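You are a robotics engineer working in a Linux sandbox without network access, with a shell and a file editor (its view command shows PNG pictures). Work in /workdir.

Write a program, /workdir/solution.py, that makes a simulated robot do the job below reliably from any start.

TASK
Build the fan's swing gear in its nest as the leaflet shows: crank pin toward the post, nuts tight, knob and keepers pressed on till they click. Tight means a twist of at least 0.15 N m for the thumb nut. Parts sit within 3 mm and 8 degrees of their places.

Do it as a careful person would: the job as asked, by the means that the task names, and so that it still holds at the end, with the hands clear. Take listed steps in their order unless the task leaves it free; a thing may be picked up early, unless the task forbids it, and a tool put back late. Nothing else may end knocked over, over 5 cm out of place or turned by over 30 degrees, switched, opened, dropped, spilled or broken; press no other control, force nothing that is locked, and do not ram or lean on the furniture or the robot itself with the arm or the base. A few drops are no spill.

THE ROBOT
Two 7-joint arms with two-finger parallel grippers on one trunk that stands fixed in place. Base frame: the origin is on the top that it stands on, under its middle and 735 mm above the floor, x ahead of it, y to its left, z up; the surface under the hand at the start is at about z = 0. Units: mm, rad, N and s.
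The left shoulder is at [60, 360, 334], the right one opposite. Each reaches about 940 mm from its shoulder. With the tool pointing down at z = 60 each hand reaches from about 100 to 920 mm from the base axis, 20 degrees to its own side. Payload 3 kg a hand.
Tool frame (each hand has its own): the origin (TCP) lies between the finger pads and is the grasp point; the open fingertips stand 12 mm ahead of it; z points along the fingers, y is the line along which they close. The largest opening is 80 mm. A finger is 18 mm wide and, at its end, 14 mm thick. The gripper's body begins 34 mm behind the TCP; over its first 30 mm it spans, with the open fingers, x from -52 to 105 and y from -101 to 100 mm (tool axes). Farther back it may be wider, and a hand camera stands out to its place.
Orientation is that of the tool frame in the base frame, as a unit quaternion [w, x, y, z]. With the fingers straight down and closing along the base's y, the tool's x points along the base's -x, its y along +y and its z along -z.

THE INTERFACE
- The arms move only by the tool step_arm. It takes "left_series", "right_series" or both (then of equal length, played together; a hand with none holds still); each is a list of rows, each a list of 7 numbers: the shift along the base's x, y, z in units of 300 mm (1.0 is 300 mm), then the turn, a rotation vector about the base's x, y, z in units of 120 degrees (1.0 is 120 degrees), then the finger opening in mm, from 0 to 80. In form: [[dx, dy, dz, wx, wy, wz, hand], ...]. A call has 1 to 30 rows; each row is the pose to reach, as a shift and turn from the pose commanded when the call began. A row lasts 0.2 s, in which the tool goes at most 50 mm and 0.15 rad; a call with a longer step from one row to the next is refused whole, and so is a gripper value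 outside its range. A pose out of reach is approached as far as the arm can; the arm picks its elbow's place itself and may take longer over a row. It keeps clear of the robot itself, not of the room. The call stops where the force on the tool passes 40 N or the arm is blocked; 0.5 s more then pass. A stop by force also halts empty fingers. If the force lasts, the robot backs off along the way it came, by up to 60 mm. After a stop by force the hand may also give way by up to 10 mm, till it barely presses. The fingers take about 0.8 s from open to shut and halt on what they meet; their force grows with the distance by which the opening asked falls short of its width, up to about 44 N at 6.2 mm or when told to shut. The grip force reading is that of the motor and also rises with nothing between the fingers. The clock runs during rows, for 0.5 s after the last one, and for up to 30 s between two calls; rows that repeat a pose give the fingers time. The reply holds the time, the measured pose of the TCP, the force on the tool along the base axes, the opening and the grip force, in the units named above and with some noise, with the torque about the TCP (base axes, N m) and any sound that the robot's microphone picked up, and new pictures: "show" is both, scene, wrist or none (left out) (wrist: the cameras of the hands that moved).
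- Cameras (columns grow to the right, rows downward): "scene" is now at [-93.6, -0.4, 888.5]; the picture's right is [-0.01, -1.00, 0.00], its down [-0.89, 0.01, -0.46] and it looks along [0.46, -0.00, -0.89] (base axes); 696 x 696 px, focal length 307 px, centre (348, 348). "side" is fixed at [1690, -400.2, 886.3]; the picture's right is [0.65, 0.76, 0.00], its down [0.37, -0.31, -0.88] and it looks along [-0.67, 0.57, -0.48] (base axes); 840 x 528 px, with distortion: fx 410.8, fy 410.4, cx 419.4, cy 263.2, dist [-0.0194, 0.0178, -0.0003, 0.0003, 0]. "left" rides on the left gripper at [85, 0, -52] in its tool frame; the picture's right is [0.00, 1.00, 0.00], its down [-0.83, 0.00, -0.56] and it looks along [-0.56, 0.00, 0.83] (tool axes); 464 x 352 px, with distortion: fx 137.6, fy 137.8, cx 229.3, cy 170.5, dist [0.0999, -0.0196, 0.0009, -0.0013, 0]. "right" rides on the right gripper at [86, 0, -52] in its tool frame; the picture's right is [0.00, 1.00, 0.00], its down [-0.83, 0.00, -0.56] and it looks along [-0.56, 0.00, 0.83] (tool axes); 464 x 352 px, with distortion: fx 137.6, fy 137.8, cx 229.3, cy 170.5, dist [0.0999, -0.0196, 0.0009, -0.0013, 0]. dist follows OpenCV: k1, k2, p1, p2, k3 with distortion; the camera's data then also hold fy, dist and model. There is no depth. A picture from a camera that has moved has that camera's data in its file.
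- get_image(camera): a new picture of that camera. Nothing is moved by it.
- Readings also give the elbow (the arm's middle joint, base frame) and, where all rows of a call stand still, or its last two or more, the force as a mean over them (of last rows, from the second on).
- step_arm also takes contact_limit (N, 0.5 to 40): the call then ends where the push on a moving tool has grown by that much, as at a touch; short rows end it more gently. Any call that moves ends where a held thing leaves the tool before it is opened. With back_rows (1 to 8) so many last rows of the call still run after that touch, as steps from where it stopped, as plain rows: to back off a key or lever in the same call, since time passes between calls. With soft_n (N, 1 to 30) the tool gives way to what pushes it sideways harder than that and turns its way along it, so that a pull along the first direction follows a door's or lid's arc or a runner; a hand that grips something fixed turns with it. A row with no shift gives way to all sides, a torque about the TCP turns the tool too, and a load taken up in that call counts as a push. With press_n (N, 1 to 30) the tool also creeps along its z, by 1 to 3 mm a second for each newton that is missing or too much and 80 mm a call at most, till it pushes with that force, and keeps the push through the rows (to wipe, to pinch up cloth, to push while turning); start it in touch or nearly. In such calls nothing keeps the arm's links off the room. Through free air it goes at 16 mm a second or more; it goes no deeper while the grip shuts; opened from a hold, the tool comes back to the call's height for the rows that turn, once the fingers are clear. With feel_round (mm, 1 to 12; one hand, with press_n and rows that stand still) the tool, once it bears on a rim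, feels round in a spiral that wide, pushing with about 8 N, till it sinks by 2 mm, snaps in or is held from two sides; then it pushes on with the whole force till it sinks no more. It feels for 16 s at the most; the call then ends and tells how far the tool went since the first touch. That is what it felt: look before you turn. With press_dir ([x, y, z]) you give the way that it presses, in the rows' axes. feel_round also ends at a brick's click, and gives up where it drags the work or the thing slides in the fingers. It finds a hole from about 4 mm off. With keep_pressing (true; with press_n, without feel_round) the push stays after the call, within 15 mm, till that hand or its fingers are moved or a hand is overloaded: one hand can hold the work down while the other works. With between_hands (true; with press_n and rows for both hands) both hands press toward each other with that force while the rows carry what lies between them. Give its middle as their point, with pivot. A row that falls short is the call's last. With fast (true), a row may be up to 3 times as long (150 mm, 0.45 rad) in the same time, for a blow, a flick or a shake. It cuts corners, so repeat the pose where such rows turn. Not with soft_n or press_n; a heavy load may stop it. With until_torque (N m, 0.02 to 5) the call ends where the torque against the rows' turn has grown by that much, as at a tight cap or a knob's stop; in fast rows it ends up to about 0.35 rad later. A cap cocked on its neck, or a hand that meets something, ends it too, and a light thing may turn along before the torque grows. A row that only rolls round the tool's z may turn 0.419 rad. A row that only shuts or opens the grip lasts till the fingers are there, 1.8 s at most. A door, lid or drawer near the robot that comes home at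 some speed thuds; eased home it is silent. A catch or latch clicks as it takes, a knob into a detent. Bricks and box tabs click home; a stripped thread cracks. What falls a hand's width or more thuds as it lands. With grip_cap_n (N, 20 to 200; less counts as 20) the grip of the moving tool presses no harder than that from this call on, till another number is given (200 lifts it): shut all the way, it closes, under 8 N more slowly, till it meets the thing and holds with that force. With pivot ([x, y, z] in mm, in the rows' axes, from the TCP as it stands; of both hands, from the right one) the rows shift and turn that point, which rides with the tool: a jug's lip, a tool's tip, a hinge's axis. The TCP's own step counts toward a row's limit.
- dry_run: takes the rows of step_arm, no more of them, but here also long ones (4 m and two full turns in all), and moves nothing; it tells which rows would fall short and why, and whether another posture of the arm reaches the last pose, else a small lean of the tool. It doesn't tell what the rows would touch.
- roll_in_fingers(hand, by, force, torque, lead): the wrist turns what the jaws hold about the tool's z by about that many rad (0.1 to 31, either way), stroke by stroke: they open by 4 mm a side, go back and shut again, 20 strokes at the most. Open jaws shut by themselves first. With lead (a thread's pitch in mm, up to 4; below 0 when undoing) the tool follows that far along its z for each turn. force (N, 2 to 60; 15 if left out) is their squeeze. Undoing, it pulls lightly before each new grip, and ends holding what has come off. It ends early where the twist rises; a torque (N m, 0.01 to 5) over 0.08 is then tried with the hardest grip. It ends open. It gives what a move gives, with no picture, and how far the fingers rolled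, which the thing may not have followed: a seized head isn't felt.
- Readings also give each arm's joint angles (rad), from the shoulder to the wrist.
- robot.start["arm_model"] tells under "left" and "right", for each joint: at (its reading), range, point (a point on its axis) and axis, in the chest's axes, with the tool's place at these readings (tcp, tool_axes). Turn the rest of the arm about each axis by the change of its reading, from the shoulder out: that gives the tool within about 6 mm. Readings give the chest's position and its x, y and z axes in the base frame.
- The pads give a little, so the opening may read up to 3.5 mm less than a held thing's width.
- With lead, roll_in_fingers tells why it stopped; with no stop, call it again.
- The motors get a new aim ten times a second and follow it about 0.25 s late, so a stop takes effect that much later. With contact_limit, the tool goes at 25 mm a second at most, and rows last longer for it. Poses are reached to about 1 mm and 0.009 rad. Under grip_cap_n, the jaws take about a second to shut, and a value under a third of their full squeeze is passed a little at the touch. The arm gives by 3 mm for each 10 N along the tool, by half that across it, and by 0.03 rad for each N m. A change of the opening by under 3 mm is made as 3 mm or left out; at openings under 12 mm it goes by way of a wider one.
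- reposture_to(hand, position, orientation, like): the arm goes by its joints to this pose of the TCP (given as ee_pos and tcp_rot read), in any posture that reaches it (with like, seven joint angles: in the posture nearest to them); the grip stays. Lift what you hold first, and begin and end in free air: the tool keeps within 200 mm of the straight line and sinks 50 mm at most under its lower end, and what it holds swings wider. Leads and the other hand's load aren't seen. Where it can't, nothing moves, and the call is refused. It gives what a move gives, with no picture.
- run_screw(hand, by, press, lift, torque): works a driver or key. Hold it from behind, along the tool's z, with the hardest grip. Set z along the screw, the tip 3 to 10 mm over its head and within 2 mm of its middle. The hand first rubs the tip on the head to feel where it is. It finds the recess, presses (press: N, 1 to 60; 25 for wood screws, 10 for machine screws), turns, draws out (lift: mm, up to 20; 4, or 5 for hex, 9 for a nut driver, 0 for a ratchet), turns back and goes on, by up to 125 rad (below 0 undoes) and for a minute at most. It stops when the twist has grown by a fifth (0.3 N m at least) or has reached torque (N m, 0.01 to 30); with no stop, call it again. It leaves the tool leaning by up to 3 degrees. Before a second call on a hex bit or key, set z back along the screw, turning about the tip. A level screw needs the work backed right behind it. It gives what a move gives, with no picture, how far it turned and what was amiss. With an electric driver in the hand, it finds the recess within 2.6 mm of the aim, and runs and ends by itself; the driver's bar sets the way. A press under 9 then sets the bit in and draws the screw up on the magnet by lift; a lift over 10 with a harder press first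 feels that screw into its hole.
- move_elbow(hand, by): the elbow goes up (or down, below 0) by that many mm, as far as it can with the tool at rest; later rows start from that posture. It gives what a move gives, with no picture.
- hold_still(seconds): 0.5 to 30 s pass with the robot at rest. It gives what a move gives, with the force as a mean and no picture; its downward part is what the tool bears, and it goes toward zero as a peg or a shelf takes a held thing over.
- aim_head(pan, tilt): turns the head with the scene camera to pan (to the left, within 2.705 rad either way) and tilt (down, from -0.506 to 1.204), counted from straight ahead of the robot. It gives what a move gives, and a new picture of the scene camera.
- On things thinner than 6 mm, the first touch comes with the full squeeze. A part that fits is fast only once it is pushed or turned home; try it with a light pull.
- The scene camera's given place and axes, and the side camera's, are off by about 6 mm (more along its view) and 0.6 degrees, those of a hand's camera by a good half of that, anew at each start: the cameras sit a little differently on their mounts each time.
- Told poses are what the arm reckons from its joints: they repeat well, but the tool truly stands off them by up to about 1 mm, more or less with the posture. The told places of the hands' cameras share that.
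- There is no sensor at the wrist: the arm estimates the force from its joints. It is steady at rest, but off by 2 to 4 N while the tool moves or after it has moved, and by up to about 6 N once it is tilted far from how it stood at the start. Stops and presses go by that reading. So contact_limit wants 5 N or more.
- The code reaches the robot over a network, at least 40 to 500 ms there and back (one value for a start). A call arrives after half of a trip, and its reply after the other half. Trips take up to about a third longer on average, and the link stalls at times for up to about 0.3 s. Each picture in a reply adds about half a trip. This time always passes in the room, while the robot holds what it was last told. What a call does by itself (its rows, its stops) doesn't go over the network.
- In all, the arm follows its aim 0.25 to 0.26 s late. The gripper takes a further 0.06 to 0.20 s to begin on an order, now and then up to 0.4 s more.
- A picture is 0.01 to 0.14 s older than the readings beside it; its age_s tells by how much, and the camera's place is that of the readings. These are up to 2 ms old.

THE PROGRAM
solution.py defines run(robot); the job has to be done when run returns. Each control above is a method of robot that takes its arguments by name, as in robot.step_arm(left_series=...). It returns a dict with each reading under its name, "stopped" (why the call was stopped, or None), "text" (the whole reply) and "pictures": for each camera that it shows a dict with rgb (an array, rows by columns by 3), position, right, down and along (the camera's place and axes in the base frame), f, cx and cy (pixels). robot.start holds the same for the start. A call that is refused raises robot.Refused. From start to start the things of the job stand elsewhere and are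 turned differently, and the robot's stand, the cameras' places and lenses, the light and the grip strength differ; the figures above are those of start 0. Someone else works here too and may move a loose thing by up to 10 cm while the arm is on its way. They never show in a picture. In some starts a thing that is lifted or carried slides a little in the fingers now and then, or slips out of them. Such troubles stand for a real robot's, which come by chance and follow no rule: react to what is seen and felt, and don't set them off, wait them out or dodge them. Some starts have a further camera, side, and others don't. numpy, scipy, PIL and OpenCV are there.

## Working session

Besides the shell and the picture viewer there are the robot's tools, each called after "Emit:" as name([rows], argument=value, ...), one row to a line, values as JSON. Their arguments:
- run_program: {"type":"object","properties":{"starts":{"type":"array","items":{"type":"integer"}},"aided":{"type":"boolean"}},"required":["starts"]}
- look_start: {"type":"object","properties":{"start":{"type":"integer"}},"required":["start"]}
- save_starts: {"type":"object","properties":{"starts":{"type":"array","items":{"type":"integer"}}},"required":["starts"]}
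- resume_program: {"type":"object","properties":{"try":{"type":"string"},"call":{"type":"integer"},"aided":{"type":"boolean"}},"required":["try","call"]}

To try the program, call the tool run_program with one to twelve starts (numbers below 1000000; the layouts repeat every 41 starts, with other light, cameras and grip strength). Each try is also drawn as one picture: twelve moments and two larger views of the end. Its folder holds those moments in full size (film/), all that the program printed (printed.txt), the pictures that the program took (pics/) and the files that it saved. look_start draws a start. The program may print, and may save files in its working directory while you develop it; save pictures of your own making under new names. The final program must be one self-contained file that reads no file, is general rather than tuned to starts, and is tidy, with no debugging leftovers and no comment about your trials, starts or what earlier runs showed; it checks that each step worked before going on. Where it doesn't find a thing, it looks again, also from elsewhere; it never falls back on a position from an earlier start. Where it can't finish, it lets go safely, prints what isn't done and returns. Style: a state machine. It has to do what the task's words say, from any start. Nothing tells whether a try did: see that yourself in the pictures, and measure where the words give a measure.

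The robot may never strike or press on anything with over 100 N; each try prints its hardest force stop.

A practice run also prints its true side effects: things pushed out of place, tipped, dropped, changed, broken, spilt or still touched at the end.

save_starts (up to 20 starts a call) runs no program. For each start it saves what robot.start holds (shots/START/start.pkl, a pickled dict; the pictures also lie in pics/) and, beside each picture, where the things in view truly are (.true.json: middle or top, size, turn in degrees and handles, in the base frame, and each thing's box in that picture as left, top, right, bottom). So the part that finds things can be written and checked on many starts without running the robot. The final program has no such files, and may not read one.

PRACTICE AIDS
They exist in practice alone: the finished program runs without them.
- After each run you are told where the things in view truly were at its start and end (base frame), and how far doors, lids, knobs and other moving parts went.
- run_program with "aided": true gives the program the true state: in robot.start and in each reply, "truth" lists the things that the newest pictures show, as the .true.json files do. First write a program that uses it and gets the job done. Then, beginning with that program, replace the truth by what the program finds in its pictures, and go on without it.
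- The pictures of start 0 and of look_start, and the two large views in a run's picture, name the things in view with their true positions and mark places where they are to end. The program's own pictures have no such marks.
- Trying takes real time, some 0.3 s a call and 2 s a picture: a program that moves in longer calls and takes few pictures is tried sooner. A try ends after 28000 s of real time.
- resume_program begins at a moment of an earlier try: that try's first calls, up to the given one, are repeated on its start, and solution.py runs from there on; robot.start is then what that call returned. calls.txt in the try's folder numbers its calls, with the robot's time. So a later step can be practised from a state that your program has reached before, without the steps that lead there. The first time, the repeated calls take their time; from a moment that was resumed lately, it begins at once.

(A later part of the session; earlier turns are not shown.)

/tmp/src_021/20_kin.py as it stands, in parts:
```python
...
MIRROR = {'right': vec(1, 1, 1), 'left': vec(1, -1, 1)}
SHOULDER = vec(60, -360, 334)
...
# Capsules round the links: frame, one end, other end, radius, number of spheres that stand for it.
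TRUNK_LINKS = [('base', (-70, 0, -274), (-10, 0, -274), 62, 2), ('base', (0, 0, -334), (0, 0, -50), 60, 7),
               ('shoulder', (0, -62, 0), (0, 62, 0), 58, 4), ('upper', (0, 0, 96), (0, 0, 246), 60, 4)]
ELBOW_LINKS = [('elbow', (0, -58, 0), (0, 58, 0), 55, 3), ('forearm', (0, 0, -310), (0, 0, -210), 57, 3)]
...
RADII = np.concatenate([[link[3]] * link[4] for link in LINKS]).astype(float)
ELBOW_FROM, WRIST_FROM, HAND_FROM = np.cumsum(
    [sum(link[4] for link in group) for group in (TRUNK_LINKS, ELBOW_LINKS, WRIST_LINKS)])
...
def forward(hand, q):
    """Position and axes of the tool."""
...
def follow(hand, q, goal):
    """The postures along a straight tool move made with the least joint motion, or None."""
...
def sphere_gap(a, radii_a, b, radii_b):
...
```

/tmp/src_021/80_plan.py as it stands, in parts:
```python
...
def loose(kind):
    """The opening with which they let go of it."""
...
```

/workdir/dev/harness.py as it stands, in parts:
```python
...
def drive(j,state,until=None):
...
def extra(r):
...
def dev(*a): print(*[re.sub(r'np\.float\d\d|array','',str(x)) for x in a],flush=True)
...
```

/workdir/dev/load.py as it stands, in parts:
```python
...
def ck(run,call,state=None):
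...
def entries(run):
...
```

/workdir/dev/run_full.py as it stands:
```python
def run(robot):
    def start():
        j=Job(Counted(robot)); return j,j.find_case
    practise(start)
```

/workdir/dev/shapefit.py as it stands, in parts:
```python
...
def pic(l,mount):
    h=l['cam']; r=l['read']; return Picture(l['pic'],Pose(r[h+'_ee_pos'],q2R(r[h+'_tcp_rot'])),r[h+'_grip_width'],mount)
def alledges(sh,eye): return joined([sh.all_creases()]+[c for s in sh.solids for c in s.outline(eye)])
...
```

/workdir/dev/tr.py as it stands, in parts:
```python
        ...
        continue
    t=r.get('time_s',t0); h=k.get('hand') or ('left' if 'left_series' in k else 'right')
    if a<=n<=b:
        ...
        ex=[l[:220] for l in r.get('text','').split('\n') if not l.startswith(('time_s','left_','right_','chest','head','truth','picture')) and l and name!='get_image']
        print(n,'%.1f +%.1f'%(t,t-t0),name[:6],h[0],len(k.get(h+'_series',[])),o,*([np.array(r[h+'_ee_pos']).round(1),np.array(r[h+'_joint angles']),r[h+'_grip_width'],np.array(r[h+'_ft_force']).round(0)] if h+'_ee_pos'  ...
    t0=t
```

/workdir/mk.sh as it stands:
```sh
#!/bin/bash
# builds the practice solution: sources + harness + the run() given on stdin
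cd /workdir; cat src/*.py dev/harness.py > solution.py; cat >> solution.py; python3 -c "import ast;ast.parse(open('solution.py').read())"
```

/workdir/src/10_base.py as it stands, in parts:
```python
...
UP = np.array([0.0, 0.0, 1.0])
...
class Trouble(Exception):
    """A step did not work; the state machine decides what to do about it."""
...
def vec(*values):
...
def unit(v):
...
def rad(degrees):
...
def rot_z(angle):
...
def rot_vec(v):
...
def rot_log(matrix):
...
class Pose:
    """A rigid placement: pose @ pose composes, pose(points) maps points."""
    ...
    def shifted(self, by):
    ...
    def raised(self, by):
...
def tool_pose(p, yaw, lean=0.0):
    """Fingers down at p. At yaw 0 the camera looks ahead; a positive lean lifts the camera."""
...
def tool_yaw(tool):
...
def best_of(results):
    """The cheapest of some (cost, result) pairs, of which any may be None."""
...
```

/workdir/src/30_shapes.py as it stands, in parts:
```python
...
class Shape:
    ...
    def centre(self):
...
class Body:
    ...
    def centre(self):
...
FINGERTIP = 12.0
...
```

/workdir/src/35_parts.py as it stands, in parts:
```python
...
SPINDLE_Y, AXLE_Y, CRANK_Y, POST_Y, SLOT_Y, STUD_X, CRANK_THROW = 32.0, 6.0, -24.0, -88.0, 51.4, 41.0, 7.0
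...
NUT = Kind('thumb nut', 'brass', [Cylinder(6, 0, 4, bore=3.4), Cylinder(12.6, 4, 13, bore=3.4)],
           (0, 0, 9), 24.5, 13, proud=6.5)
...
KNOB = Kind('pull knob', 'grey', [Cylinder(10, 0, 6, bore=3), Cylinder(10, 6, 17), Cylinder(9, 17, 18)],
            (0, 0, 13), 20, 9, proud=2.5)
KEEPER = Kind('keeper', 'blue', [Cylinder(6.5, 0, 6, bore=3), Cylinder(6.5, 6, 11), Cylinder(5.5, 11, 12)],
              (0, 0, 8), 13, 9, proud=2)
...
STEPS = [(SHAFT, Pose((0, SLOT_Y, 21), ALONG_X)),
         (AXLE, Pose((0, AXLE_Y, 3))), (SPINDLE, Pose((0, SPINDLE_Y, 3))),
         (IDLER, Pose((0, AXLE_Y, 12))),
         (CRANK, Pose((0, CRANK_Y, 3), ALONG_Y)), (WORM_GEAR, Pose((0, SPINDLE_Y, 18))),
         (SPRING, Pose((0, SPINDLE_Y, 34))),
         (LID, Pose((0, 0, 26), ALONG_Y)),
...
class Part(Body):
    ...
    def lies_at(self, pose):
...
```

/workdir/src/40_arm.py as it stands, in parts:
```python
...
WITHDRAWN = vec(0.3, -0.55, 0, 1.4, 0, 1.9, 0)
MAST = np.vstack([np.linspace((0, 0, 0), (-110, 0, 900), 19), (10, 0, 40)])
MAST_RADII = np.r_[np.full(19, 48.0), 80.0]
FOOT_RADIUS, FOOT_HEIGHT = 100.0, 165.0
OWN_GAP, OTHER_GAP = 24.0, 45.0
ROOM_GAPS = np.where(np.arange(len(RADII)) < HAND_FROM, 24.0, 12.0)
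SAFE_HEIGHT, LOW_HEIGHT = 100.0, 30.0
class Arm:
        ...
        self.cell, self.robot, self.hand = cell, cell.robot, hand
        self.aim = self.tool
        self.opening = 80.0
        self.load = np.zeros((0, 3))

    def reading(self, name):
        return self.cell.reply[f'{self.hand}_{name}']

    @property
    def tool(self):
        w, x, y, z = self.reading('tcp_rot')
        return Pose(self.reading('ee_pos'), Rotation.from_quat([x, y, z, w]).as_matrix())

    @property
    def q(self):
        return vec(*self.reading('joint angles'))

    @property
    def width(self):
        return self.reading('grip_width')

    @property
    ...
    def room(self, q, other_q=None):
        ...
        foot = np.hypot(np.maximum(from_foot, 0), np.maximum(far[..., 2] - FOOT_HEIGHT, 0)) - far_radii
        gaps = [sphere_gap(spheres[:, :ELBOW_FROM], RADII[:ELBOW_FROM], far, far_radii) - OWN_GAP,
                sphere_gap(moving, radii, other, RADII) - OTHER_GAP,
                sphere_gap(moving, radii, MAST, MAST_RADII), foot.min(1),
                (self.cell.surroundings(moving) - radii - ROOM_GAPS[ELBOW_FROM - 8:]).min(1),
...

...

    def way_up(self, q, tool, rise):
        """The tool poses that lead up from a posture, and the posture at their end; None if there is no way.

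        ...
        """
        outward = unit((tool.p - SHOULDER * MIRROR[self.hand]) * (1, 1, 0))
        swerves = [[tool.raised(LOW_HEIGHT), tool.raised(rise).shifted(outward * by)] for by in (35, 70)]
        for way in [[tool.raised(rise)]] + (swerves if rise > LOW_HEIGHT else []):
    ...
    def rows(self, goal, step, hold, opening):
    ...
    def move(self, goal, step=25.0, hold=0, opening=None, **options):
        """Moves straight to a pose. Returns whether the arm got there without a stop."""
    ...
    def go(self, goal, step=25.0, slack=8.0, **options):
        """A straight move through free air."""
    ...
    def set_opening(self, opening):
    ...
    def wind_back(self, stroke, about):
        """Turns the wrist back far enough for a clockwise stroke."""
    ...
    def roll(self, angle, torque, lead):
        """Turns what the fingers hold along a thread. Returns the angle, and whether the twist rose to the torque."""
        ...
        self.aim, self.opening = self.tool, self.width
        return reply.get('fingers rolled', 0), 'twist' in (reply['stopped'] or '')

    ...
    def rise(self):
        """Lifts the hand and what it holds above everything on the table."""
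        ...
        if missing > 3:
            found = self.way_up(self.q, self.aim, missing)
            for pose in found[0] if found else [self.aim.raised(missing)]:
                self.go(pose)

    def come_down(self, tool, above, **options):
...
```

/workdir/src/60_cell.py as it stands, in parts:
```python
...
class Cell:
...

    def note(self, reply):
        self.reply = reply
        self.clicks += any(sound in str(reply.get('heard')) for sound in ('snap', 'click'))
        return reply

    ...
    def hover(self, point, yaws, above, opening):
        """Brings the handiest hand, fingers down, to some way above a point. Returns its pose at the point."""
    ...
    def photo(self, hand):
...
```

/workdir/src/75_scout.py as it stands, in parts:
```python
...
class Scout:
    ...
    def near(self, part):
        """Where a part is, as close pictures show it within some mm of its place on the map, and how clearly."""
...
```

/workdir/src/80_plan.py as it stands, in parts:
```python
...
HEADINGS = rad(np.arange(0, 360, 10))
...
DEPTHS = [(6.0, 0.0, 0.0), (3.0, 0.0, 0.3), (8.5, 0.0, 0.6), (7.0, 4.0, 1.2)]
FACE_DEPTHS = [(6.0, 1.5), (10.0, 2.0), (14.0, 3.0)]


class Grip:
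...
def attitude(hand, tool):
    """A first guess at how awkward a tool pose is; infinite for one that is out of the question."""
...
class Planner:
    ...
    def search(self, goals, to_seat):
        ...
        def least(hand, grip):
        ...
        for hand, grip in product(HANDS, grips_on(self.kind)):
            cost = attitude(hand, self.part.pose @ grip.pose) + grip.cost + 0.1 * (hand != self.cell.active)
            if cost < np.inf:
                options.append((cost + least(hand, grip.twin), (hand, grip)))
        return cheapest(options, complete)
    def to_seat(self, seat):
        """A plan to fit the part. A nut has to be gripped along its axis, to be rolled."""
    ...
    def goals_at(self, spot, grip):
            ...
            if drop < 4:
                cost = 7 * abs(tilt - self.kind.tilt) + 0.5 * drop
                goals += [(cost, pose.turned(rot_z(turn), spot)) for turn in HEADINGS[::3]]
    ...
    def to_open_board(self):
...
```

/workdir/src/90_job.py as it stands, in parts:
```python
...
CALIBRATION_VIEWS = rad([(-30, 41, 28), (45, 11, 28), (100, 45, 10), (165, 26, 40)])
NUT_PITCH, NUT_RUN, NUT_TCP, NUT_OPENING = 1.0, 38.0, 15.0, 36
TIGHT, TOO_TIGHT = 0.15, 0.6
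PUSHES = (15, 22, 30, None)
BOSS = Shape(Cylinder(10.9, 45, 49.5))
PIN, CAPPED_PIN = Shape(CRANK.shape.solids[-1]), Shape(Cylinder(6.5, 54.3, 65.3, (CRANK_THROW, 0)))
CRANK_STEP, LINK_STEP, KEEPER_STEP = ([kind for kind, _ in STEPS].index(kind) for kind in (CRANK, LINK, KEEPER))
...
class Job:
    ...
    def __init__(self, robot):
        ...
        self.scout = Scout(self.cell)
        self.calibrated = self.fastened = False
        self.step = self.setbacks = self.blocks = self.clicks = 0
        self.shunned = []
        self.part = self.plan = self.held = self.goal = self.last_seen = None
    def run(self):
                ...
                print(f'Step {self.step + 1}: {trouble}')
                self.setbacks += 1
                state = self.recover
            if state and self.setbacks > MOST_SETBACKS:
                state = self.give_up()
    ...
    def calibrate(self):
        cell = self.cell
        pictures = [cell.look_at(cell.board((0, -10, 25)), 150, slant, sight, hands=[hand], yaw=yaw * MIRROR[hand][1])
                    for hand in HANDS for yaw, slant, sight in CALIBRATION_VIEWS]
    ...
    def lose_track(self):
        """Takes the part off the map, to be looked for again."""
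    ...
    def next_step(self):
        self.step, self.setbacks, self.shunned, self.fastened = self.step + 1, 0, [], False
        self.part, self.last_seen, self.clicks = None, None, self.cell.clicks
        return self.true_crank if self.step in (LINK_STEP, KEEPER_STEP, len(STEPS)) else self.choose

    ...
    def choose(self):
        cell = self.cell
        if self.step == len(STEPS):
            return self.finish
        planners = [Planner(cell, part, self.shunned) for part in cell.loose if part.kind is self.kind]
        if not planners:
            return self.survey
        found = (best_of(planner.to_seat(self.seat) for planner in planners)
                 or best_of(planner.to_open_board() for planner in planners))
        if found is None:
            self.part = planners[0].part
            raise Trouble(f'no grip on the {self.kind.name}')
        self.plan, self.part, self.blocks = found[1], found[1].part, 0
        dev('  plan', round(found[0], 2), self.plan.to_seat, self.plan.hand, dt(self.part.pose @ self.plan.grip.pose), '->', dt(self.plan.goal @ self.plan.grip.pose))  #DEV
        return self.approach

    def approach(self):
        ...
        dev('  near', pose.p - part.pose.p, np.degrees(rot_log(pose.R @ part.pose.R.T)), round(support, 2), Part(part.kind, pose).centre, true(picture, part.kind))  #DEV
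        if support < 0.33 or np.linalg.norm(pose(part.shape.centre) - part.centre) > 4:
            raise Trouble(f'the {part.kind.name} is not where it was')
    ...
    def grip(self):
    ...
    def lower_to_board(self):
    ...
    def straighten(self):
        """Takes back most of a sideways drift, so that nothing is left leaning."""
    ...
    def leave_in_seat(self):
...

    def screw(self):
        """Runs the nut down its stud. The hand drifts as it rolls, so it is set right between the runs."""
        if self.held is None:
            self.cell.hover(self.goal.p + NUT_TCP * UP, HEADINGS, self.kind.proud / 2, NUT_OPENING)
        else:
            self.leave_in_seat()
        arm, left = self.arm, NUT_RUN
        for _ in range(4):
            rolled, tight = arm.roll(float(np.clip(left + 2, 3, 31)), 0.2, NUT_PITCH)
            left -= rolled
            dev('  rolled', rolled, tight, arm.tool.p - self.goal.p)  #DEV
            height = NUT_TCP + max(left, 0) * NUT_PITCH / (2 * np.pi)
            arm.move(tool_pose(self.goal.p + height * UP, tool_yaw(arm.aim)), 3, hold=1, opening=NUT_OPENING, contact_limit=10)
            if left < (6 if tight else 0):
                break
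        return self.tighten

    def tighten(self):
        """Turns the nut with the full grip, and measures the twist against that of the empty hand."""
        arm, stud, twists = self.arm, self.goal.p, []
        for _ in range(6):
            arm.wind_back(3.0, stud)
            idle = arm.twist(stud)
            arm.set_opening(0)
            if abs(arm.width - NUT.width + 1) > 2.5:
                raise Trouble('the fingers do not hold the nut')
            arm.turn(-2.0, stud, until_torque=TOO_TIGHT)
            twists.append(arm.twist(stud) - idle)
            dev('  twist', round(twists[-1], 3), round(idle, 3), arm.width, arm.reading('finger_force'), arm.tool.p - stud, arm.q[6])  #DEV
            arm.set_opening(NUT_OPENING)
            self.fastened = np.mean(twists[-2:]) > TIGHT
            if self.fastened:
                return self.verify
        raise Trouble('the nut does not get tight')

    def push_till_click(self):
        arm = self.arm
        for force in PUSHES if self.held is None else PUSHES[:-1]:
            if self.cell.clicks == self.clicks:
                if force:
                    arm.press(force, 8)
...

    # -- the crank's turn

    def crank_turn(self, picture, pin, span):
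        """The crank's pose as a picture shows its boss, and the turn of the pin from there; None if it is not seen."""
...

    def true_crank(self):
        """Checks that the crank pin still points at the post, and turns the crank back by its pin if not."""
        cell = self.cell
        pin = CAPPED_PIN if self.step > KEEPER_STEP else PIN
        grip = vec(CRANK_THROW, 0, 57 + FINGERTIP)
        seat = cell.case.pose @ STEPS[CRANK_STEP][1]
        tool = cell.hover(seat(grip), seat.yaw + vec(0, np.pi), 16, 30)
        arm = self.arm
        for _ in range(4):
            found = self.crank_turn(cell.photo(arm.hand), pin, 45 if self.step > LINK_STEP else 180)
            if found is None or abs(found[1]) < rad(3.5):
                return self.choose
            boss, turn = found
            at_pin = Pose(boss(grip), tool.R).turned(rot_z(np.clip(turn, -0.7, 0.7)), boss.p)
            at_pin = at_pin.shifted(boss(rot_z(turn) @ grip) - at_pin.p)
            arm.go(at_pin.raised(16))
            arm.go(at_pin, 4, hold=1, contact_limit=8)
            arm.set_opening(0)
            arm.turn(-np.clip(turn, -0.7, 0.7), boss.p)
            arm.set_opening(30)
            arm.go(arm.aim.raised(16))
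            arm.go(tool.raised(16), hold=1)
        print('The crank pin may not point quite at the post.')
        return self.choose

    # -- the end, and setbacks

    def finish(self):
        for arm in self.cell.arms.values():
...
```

```bash
cd /workdir && cp -r src /tmp/src_024 && python3 - <<'E'
import re
def sub(f,a,b,n=1):
    s=open(f).read(); assert s.count(a)>=1,(f,a); open(f,'w').write(s.replace(a,b,n))
A='src/40_arm.py'
sub(A,'''MAST = np.vstack([np.linspace((0, 0, 0), (-110, 0, 900), 19), (10, 0, 40)])
MAST_RADII = np.r_[np.full(19, 48.0), 80.0]
FOOT_RADIUS, FOOT_HEIGHT = 100.0, 165.0
OWN_GAP, OTHER_GAP = 24.0, 45.0
''','''# The robot keeps its arms out of these spheres round its mast and the backs of its two feet.
KEEP_OUT = np.vstack([np.linspace((0, 0, 0), (-110, 0, 900), 19), (10, 0, 40), (0, 360, 73), (0, -360, 73)])
KEEP_OUT_RADII = np.r_[np.full(19, 44.0), 70.0, 103.0, 103.0]
FOOT_RADIUS, FOOT_HEIGHT = 100.0, 165.0
OWN_GAP, OTHER_GAP = 30.0, 45.0
''')
sub(A,'''        gaps = [sphere_gap(spheres[:, :ELBOW_FROM], RADII[:ELBOW_FROM], far, far_radii) - OWN_GAP,
                sphere_gap(moving, radii, other, RADII) - OTHER_GAP,
                sphere_gap(moving, radii, MAST, MAST_RADII), foot.min(1),''','''        gaps = [sphere_gap(spheres[:, 2:ELBOW_FROM], RADII[2:ELBOW_FROM], far, far_radii) - OWN_GAP,
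                sphere_gap(moving, radii, other, RADII) - OTHER_GAP,
                sphere_gap(moving, radii, KEEP_OUT, KEEP_OUT_RADII), foot.min(1),''')
# the back of the foot is a keep-out now, not a link
sub(A,'spheres[:, 2:ELBOW_FROM], RADII[2:ELBOW_FROM]','spheres[:, :ELBOW_FROM], RADII[:ELBOW_FROM]')
sub('src/20_kin.py','''TRUNK_LINKS = [('base', (-70, 0, -274), (-10, 0, -274), 62, 2), ('base', (0, 0, -334), (0, 0, -50), 60, 7),
               ('shoulder', (0, -62, 0), (0, 62, 0), 58, 4), ('upper', (0, 0, 96), (0, 0, 246), 60, 4)]''',
'''TRUNK_LINKS = [('base', (0, 0, -334), (0, 0, -50), 60, 7), ('shoulder', (0, -62, 0), (0, 62, 0), 58, 4),
               ('upper', (0, 0, 96), (0, 0, 246), 60, 4)]''')
sub(A,'''    @property
    def force(self):
        return vec(*self.reading('ft_force'))
''','''    @property
    def force(self):  #DEV
        return vec(*self.reading('ft_force'))  #DEV
  #DEV
    @property  #DEV
    def twist(self):
        return self.reading('moment')[2]
''')
sub(A,'''    def way_up(self, q, tool, rise):''','''    def outward(self, tool):
        return unit((tool.p - SHOULDER * MIRROR[self.hand]) * (1, 1, 0))

    def way_up(self, q, tool, rise):''')
sub(A,'''        outward = unit((tool.p - SHOULDER * MIRROR[self.hand]) * (1, 1, 0))
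        swerves = [[tool.raised(LOW_HEIGHT), tool.raised(rise).shifted(outward * by)] for by in (35, 70)]''',
'''        swerves = [[tool.raised(LOW_HEIGHT), tool.raised(rise).shifted(self.outward(tool) * by)] for by in (35, 70)]''')
sub(A,'''            found = self.way_up(self.q, self.aim, missing)
            for pose in found[0] if found else [self.aim.raised(missing)]:
                self.go(pose)
''','''            top, found = self.aim.raised(missing), self.way_up(self.q, self.aim, missing)
            for pose in found[0] if found else [top]:
                self.go(pose, slack=np.inf)
            if top.p[2] - self.aim.p[2] > 8:
                self.go(top.shifted(70 * self.outward(top)), slack=20)
''')
s=open(A).read()
s=re.sub(r'    def twist\(self, about\):.*?return np.mean\(readings\)\n\n','',s,flags=re.S); open(A,'w').write(s)

C='src/60_cell.py'
sub(C,'''        self.clicks += any(sound in str(reply.get('heard')) for sound in ('snap', 'click'))
''','''        heard = str(reply.get('heard'))
        self.clicked += heard.count('snap') + heard.count('click') - heard.count('pop')
''')
sub(C,'self.clicks = 0','self.clicked = 0')
sub(C,'''    def note(self, reply):
''','''    def note(self, reply):
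        """Keeps a move's readings, and counts the parts that were heard to click on and not to pop off again."""
''')

P='src/80_plan.py'
sub(P,'''        if found is None:
            return None
        tried = sum(hand == old_hand and np.linalg.norm(tool.p - old.p) < 30
                    and np.linalg.norm(rot_log(tool.R @ old.R.T)) < 0.5 for old_hand, old in self.shunned)
        return crowding + 0.5 * found[0] + 1.5 * tried, found[1]
''','''        return found and (crowding + 0.5 * found[0], found[1])

    def failures(self, hand, tool):
        """How often a pick much like this one was tried before."""
        return sum(hand == old_hand and np.linalg.norm(tool.p - old.p) < 30 and np.trace(tool.R @ old.R.T) > 2.75
                   for old_hand, old in self.shunned)
''')
sub(P,'''            cost = attitude(hand, self.part.pose @ grip.pose) + grip.cost + 0.1 * (hand != self.cell.active)
            if cost < np.inf:
                options.append((cost + least(hand, grip.twin), (hand, grip)))''','''            tool = self.part.pose @ grip.pose
            cost = attitude(hand, tool) + grip.cost + 0.1 * (hand != self.cell.active)
            if cost < np.inf:
                options.append((cost + 2 * self.failures(hand, tool) + least(hand, grip.twin), (hand, grip)))''')

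J='src/90_job.py'
sub(J,'''        self.calibrated = self.fastened = False
        self.step = self.setbacks = self.blocks = self.clicks = 0
''','''        self.calibrated = self.tight = False
        self.step = self.setbacks = self.blocks = self.proud = 0
''')
sub(J,'''        self.step, self.setbacks, self.shunned, self.fastened = self.step + 1, 0, [], False
        self.part, self.last_seen, self.clicks = None, None, self.cell.clicks
''','''        self.step, self.setbacks, self.shunned, self.tight = self.step + 1, 0, [], False
        self.part = self.last_seen = None
''')
sub(J,'''        found = (best_of(planner.to_seat(self.seat) for planner in planners)
                 or best_of(planner.to_open_board() for planner in planners))
''','''        found = best_of(planner.to_seat(self.seat) for planner in planners)
        if found is None or (self.shunned and found[0] > 5):
            found = best_of([found, *(planner.to_open_board() for planner in planners)])
''')
sub(P,'''                cost = 7 * abs(tilt - self.kind.tilt) + 0.5 * drop''','''                cost = DETOUR + 7 * abs(tilt - self.kind.tilt) + 0.5 * drop''')
sub(P,'''FACE_DEPTHS = [(6.0, 1.5), (10.0, 2.0), (14.0, 3.0)]
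''','''FACE_DEPTHS = [(6.0, 1.5), (10.0, 2.0), (14.0, 3.0)]
DETOUR = 2.0
''')
sub(J,"np.linalg.norm(pose(part.shape.centre) - part.centre) > 4:","np.linalg.norm(pose(part.shape.centre) - part.centre) > 2.5 + 0.5 * self.setbacks:")
sub(J,'''        self.setbacks += 1
        self.lower_to_board()
''','''        self.setbacks, self.shunned = self.setbacks + 1, []
        self.lower_to_board()
''')
s=open(J).read()
a=s.index('    def screw(self):'); b=s.index("    # -- the crank's turn")
s=s[:a]+'''    def screw(self):
        """Runs the nut down its stud. The hand drifts as it rolls, so it is set right between the runs."""
        if self.held is None:
            self.cell.hover(self.goal.p + NUT_TCP * UP, HEADINGS, self.proud, NUT_OPENING)
        else:
            self.leave_in_seat()
            self.proud = NUT_TRAVEL
        arm = self.arm
        for _ in range(4):
            rolled, tight = arm.roll(float(np.clip(self.proud / NUT_LEAD + 2, 3, 31)), 0.2, NUT_PITCH)
            self.proud -= rolled * NUT_LEAD
            dev('  rolled', rolled, tight, arm.tool.p - self.goal.p)  #DEV
            tool = tool_pose(self.goal.p + (NUT_TCP + max(self.proud, 0)) * UP, tool_yaw(arm.aim))
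            arm.move(tool, 3, hold=1, opening=NUT_OPENING, contact_limit=10)
            if self.proud < (1 if tight else 0):
                break
        return self.tighten

    def tighten(self):
        """Turns the nut on with the full grip. Its twist is read at rest, as the drop when the fingers let go."""
        arm, stud = self.arm, self.goal.p
        for stroke in 3 * STROKES:
            if stroke == max(STROKES):
                arm.wind_back(sum(STROKES) + 0.3, stud)
            arm.set_opening(0)
            if abs(arm.width - NUT.width + 1) > 2.5:
                raise Trouble('the fingers do not hold the nut')
            arm.turn(-stroke, stud, until_torque=TOO_TIGHT)
            loaded = arm.twist
            dev('  twist', stroke, round(loaded, 3), arm.width, arm.reading('finger_force'), arm.tool.p - stud, arm.q[6])  #DEV
            arm.set_opening(NUT_OPENING)
            dev('    drop', round(loaded - arm.twist, 3))  #DEV
            self.tight = loaded - arm.twist > TIGHT
            if self.tight:
                return self.verify
        raise Trouble('the nut does not get tight')

    def push_fits(self):
        """The push-on parts that are on their pins, or being put there, the latest first."""
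        parts = self.cell.fitted + [self.part] * (self.held is not None)
        return [part for part in reversed(parts) if part.kind in (KNOB, KEEPER)]

    def all_clicked(self):
        return self.cell.clicked >= len(self.push_fits())

    def push_till_click(self, forces):
        """Pushes harder and harder, and then eases off. A force of None is the most that the arm gives."""
        arm = self.arm
        for force in forces:
            if not self.all_clicked():
                if force:
                    arm.press(force, 8)
                else:
                    arm.move(arm.aim.raised(-18), 2, hold=1)
                dev('  pressed', force, arm.tool.p - self.goal.p, arm.force, extra(self.cell.reply)[1:])  #DEV
        arm.press(4, 6)
        dev('  eased', arm.tool.p - self.goal.p, arm.force)  #DEV

    def press(self):
        self.push_till_click(PUSHES)
        self.straighten()
        return self.release

    def press_on_top(self):
        """Presses with the shut fingertips on the parts of which one has not clicked."""
        self.setbacks += 1
        for part in self.push_fits():
            if not self.all_clicked():
                top = self.cell.hover(part.pose((0, 0, part.kind.height + FINGERTIP)), HEADINGS, part.kind.proud + 6, 0)
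                self.arm.move(top.raised(-2), 2, hold=1, contact_limit=7)
                dev('  touch', self.arm.tool.p - top.p)  #DEV
                self.push_till_click((*PUSHES, None))
        if not self.all_clicked() and self.setbacks > 2:
            print('No click was heard, though the knob and keepers were pressed as hard as the arm can.')
            self.cell.clicked = len(self.push_fits())
        return self.verify if self.part else self.true_crank

    def verify(self):
        """Looks whether the part sits in its seat, and decides what is still to be done with it."""
        part, kind = self.part, self.kind
        found, support = self.scout.near(part)
        seated = support > 0.3 and found.lies_at(part.pose)
        on_pin = support > 0.3 and np.linalg.norm((found.centre - part.centre)[:2]) < 2.5
        if kind is NUT and on_pin and not (seated and self.tight):
            self.setbacks, self.proud = self.setbacks + 1, max(found.centre[2] - part.centre[2], 0)
            return self.screw
        if kind in (KNOB, KEEPER) and on_pin:
            return self.next_step if self.all_clicked() else self.press_on_top
        if seated and (self.tight or not kind.proud):
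            return self.next_step
        print(f'Step {self.step + 1}: the {kind.name} is not in its seat')
        self.lose_track()
        self.setbacks, self.tight = self.setbacks + 1, False
        if support > 0.45:
            self.cell.loose.append(found)
        return self.survey

'''+s[b:]
a=s.index('    def true_crank(self):'); b=s.index("    # -- the end, and setbacks")
s=s[:a]+'''    def true_crank(self):
        """Checks from two sides that the crank pin still points at the post, and turns the crank back if not."""
        cell, seat = self.cell, self.cell.case.pose @ STEPS[CRANK_STEP][1]
        pin, span = CAPPED_PIN if self.step > KEEPER_STEP else PIN, 45 if self.step > LINK_STEP else 180
        for _ in range(4):
            views = []
            for side in (0, np.pi):
                tool = cell.hover(seat(PIN_GRIP), [seat.yaw + side], 16, 30)
                views.append(self.crank_turn(cell.photo(cell.active), pin, span))
            turns = [turn for _, turn in filter(None, views)]
            turn = np.angle(np.exp(1j * vec(*turns)).sum())
            if abs(turn) < rad(3.5):
                return self.choose
            self.turn_crank(tool, views[-1][0] if views[-1] else seat, turn)
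        print('The crank pin may not point quite at the post.')
        return self.choose

    def turn_crank(self, tool, crank, turn):
        """Takes the pin between the fingertips and moves it round toward the post."""
        arm, stroke = self.arm, np.clip(turn, -0.7, 0.7)
        at_pin = Pose(crank(rot_z(turn) @ PIN_GRIP), rot_z(stroke) @ tool.R)
        arm.go(at_pin.raised(16))
        arm.go(at_pin, 4, hold=1, contact_limit=8)
        arm.set_opening(0)
        arm.turn(-stroke, crank.p)
        arm.set_opening(30)

'''+s[b:]
s=s.replace('''NUT_PITCH, NUT_RUN, NUT_TCP, NUT_OPENING = 1.0, 38.0, 15.0, 36
TIGHT, TOO_TIGHT = 0.15, 0.6
PUSHES = (15, 22, 30, None)
''','''NUT_PITCH, NUT_TRAVEL, NUT_TCP, NUT_OPENING = 1.0, 6.05, 15.0, 36
NUT_LEAD = NUT_PITCH / (2 * np.pi)
TIGHT, TOO_TIGHT = 0.17, 0.6
STROKES = (2.0, 0.12, 0.12, 0.12, 0.12, 0.12, 0.12)
PUSHES = (15, 22, 30)
PIN_GRIP = vec(CRANK_THROW, 0, 57 + FINGERTIP)
''')
s=s.replace('''        if self.step == len(STEPS):
            return self.finish
        planners''','''        if self.step == len(STEPS):
            return self.finish if self.all_clicked() else self.press_on_top
        planners''')
open(J,'w').write(s)
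E
sed -n '/def push_till_click/,/def press(self)/p' src/90_job.py | head -5; python3 /tmp/a3.py 2>&1 | cut -c1-200 | head -8
```

```text
    def push_till_click(self, forces):
        """Pushes harder and harder, and then eases off. A force of None is the most that the arm gives."""
        arm = self.arm
        for force in forces:
            if not self.all_clicked():
(-3, -190) ('left',) 8.08 [  -1.9  -188.09   17.21] yaw -120 lean -15 [ 0.41  0.86  1.18  2.26 -1.27  0.63  0.37] room [0.07] 4.8
(-3, -190) ('right',) 6.31 [  -1.59 -188.31   17.21] yaw 50 lean 15 [ 1.9   0.09 -0.34  2.78 -2.74 -0.52 -2.83] room [3.04] 4.2
(12, -233) ('left',) 8.32 [  12.   -228.75   16.36] yaw -90 lean -30 [ 1.09  0.5   0.42  2.16 -1.61  0.12  1.43] room [7.64] 7.7
(12, -233) ('right',) None 12.4
(59, -223) ('left',) 6.28 [  59.56 -219.8    16.85] yaw -100 lean -22 [ 1.01  0.45  0.45  2.3  -0.74  0.08  0.36] room [1.14] 8.0
(59, -223) ('right',) 9.61 [  59.   -218.05   17.95] yaw 90 lean 45 [ 1.48 -0.2   0.1   3.    0.02  1.13 -0.02] room [13.32] 11.8
(134, -216) ('left',) None 2.0
(134, -216) ('right',) None 2.1
```

```bash
cd /workdir && sed -i 's/arm.press(4, 6)/arm.press(7, 6)/' src/90_job.py && cat > dev/stub.py <<'E'
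# a kinematic stand-in for the robot, to shake out coding errors from a checkpoint
exec(open('/workdir/dev/load.py').read())
import os; os.makedirs('/tmp/stub',exist_ok=True); os.chdir('/tmp/stub'); open('log.pkl','wb').close()
class Stub:
    class Refused(Exception): pass
    start=None
    def __init__(s,j,run,width=23.8,heard=None):
        s.r=dict(j.cell.reply); s.j=j; s.width=width; s.heard=heard
        s.pic={e['hand']:e for e in entries(run)}
    def put(s,h,q,w=None):
        p,R=forward(h,q); x,y,z,ww=Rotation.from_matrix(R).as_quat()
        s.r={**s.r,h+'_ee_pos':p.tolist(),h+'_tcp_rot':[ww,x,y,z],h+'_joint angles':list(q),'stopped':None,'text':'','heard':None,'time_s':s.r['time_s']+2}
        if w is not None: s.r[h+'_grip_width']=w or s.width; s.r[h+'_moment']=[0,0,0.0 if w else np.random.uniform(0,0.22)]
        return s.r
    def step_arm(s,**k):
        h='left' if 'left_series' in k else 'right'; rows=k[h+'_series']; assert 1<=len(rows)<=30
        d=np.diff(np.vstack([np.zeros(7),rows]),axis=0); assert np.linalg.norm(d[:,:3],axis=1).max()*300<50 and np.linalg.norm(d[:,3:6],axis=1).max()*2.094<0.15
        q=vec(*s.r[h+'_joint angles']); p,R=forward(h,q); r=vec(*rows[-1])
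        path=follow(h,q,Pose(p+300*r[:3],rot_vec(r[3:6]*rad(120))@R))
        out=s.put(h,path[-1],r[6])
        if k.get('press_n')==s.heard: out['heard']='snap'
        return out
    def reposture_to(s,hand,like,**k): return s.put(hand,vec(*like))
    def roll_in_fingers(s,hand,by,**k): return {**s.put(hand,vec(*s.r[hand+'_joint angles']),32),'fingers rolled':min(by,20),'stopped':'twist' if by<20 else None}
    def get_image(s,camera):
        d=dict(s.pic[camera]['data']); d['rgb']=cv2.imdecode(d['rgb'],1)
        c=Pose(*forward(camera,vec(*s.r[camera+'_joint angles'])))@s.j.cell.lenses[camera].on_tool
        d.update(position=c.p,right=c.R[:,0],down=c.R[:,1],along=c.R[:,2]); return {'pictures':{camera:d}}
def trial(run,call,state,n,first=None,prep=None,**k):
    j=ck(run,call,state); r=Stub(j,run,**k); j.robot=j.cell.robot=r
    for a in j.cell.arms.values(): a.robot=r
    vars(j).setdefault('tight',False); vars(j).setdefault('proud',0); vars(j.cell).setdefault('clicked',getattr(j.cell,'clicks',0))
    if prep: prep(j)
    left=[n]
    def until(j,name): left[0]-=1; return left[0]<0
    drive(j,getattr(j,first or state),until); return j
E
cat > /tmp/t1.py <<'E'
exec(open('/workdir/dev/stub.py').read())
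trial('024_start12',347,'screw',2)
trial('024_start9',963,'press',2,width=12.2,heard=22)
trial('024_start9',968,'verify',1,first='press_on_top',prep=lambda j: setattr(j.cell,'clicked',2),heard=99,width=0.1)
j=trial('024_start9',976,'true_crank',3); j.turn_crank(j.arm.aim.raised(-16),j.cell.case.pose@STEPS[CRANK_STEP][1],0.1); j.arm.rise()
trial('024_start12',398,'carry',1)
trial('024_start6',499,'choose',1)
E
python3 /tmp/t1.py 2>&1 | cut -c1-170
```

```text
[347] t=664 cpu=1 pic=0 step 8 thumb nut: screw
  rolled 20 False [ 0.49  0.58 20.7 ]
  rolled 20 False [-0.01  0.   17.86]
[347] t=672 cpu=1 pic=0 step 8 thumb nut: tighten
  twist 2.0 0.014 23.8 27.7 [ 0.    0.   15.02] -0.8380727648750087
    drop 0.014
  twist 0.12 0.028 23.8 27.7 [ 0.01 -0.   15.02] -0.9433289985061797
    drop 0.028
  twist 0.12 0.077 23.8 27.7 [ 0.01 -0.   15.03] -1.0485935877628934
    drop 0.077
  twist 0.12 0.176 23.8 27.7 [ 0.02 -0.01 15.04] -1.1538743774463625
    drop 0.176
[347] t=700 cpu=1 pic=0 step 8 thumb nut: verify
[963] t=2007 cpu=1 pic=0 step 13 keeper: press
  pressed 15 [-0.54 -0.29 15.94] [ 0.6 -0.3 -0.2] []
  pressed 22 [-0.54 -0.29 15.94] [ 0.6 -0.3 -0.2] []
  eased [-0.54 -0.29 15.94] [ 0.6 -0.3 -0.2]
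[963] t=2015 cpu=1 pic=0 step 13 keeper: release
[963] t=2017 cpu=1 pic=0 step 13 keeper: verify
[968] t=2016 cpu=1 pic=0 step 13 keeper: press_on_top
  touch [-0.1   0.29 -2.03]
  pressed 15 [-0.11  0.26 21.97] [1.8 1.  0.4] []
  pressed 22 [-0.11  0.26 21.97] [1.8 1.  0.4] []
  pressed 30 [-0.11  0.26 21.97] [1.8 1.  0.4] []
  pressed None [-0.28  0.67  3.92] [1.8 1.  0.4] []
  eased [-0.28  0.67  3.92] [1.8 1.  0.4]
  touch [-0.29  0.19 -2.04]
  pressed 15 [-0.41 56.9  22.38] [1.8 1.  0.4] []
  pressed 22 [-0.41 56.9  22.38] [1.8 1.  0.4] []
  pressed 30 [-0.41 56.9  22.38] [1.8 1.  0.4] []
  pressed None [-0.82 57.23  4.32] [1.8 1.  0.4] []
  eased [-0.82 57.23  4.32] [1.8 1.  0.4]
  touch [ 0.03  0.06 -2.  ]
  pressed 15 [ -0.57 120.04  28.5 ] [1.8 1.  0.4] []
  pressed 22 [ -0.57 120.04  28.5 ] [1.8 1.  0.4] []
  pressed 30 [ -0.57 120.04  28.5 ] [1.8 1.  0.4] []
  pressed None [ -0.58 120.03  10.5 ] [1.8 1.  0.4] []
  eased [ -0.58 120.03  10.5 ] [1.8 1.  0.4]
[968] t=2076 cpu=1 pic=0 step 13 keeper: verify
[976] t=2027 cpu=1 pic=0 step 14 : true_crank
  crank 0.0 0.7 [ 0.08 -0.04  0.01] 0.71 0.92 []
  crank 33.0 31.5 [0.75 0.15 0.01] 0.17 0.19 []
[976] t=2049 cpu=1 pic=2 step 14 : choose
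[976] t=2049 cpu=1 pic=2 step 14 : finish
The swing gear is built.
[398] t=909 cpu=2 pic=2 step 9 thumb nut: carry
Traceback (most recent call last):
  File "/tmp/t1.py", line 6, in <module>
    trial('024_start12',398,'carry',1)
    ~~~~~^^^^^^^^^^^^^^^^^^^^^^^^^^^^^
  File "<string>", line 36, in trial
  File "<string>", line 78, in drive
  File "/workdir/src/90_job.py", line 161, in carry
    self.cell.travel(self.plan.hand, self.plan.place_posture)
    ~~~~~~~~~~~~~~~~^^^^^^^^^^^^^^^^^^^^^^^^^^^^^^^^^^^^^^^^^
  File "/workdir/src/60_cell.py", line 74, in travel
    self.arms[hand].travel(posture)
    ~~~~~~~~~~~~~~~~~~~~~~^^^^^^^^^
  File "/workdir/src/40_arm.py", line 270, in travel
    self.rise()
    ~~~~~~~~~^^
  File "/workdir/src/40_arm.py", line 253, in rise
    self.go(pose, slack=np.inf)
    ~~~~~~~^^^^^^^^^^^^^^^^^^^^
  File "/workdir/src/40_arm.py", line 135, in go
    self.move(goal, step, **options)
    ~~~~~~~~~^^^^^^^^^^^^^^^^^^^^^^^
  File "/workdir/src/40_arm.py", line 131, in move
    return self.play(self.rows(goal, step, hold, self.opening), goal, **options)
           ~~~~~~~~~^^^^^^^^^^^^^^^^^^^^^^^^^^^^^^^^^^^^^^^^^^^^^^^^^^^^^^^^^^^^
  File "/workdir/src/40_arm.py", line 122, in play
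    reply = self.cell.note(self.robot.step_arm(**{f'{self.hand}_series': rows}, **options))
                           ~~~~~~~~~~~~~~~~~~~^^^^^^^^^^^^^^^^^^^^^^^^^^^^^^^^^^^^^^^^^^^^
  File "<string>", line 20, in step_arm
TypeError: 'NoneType' object is not subscriptable
```

```bash
cd /workdir && ./mk.sh < dev/run_full.py
```

```text
(no output)
```

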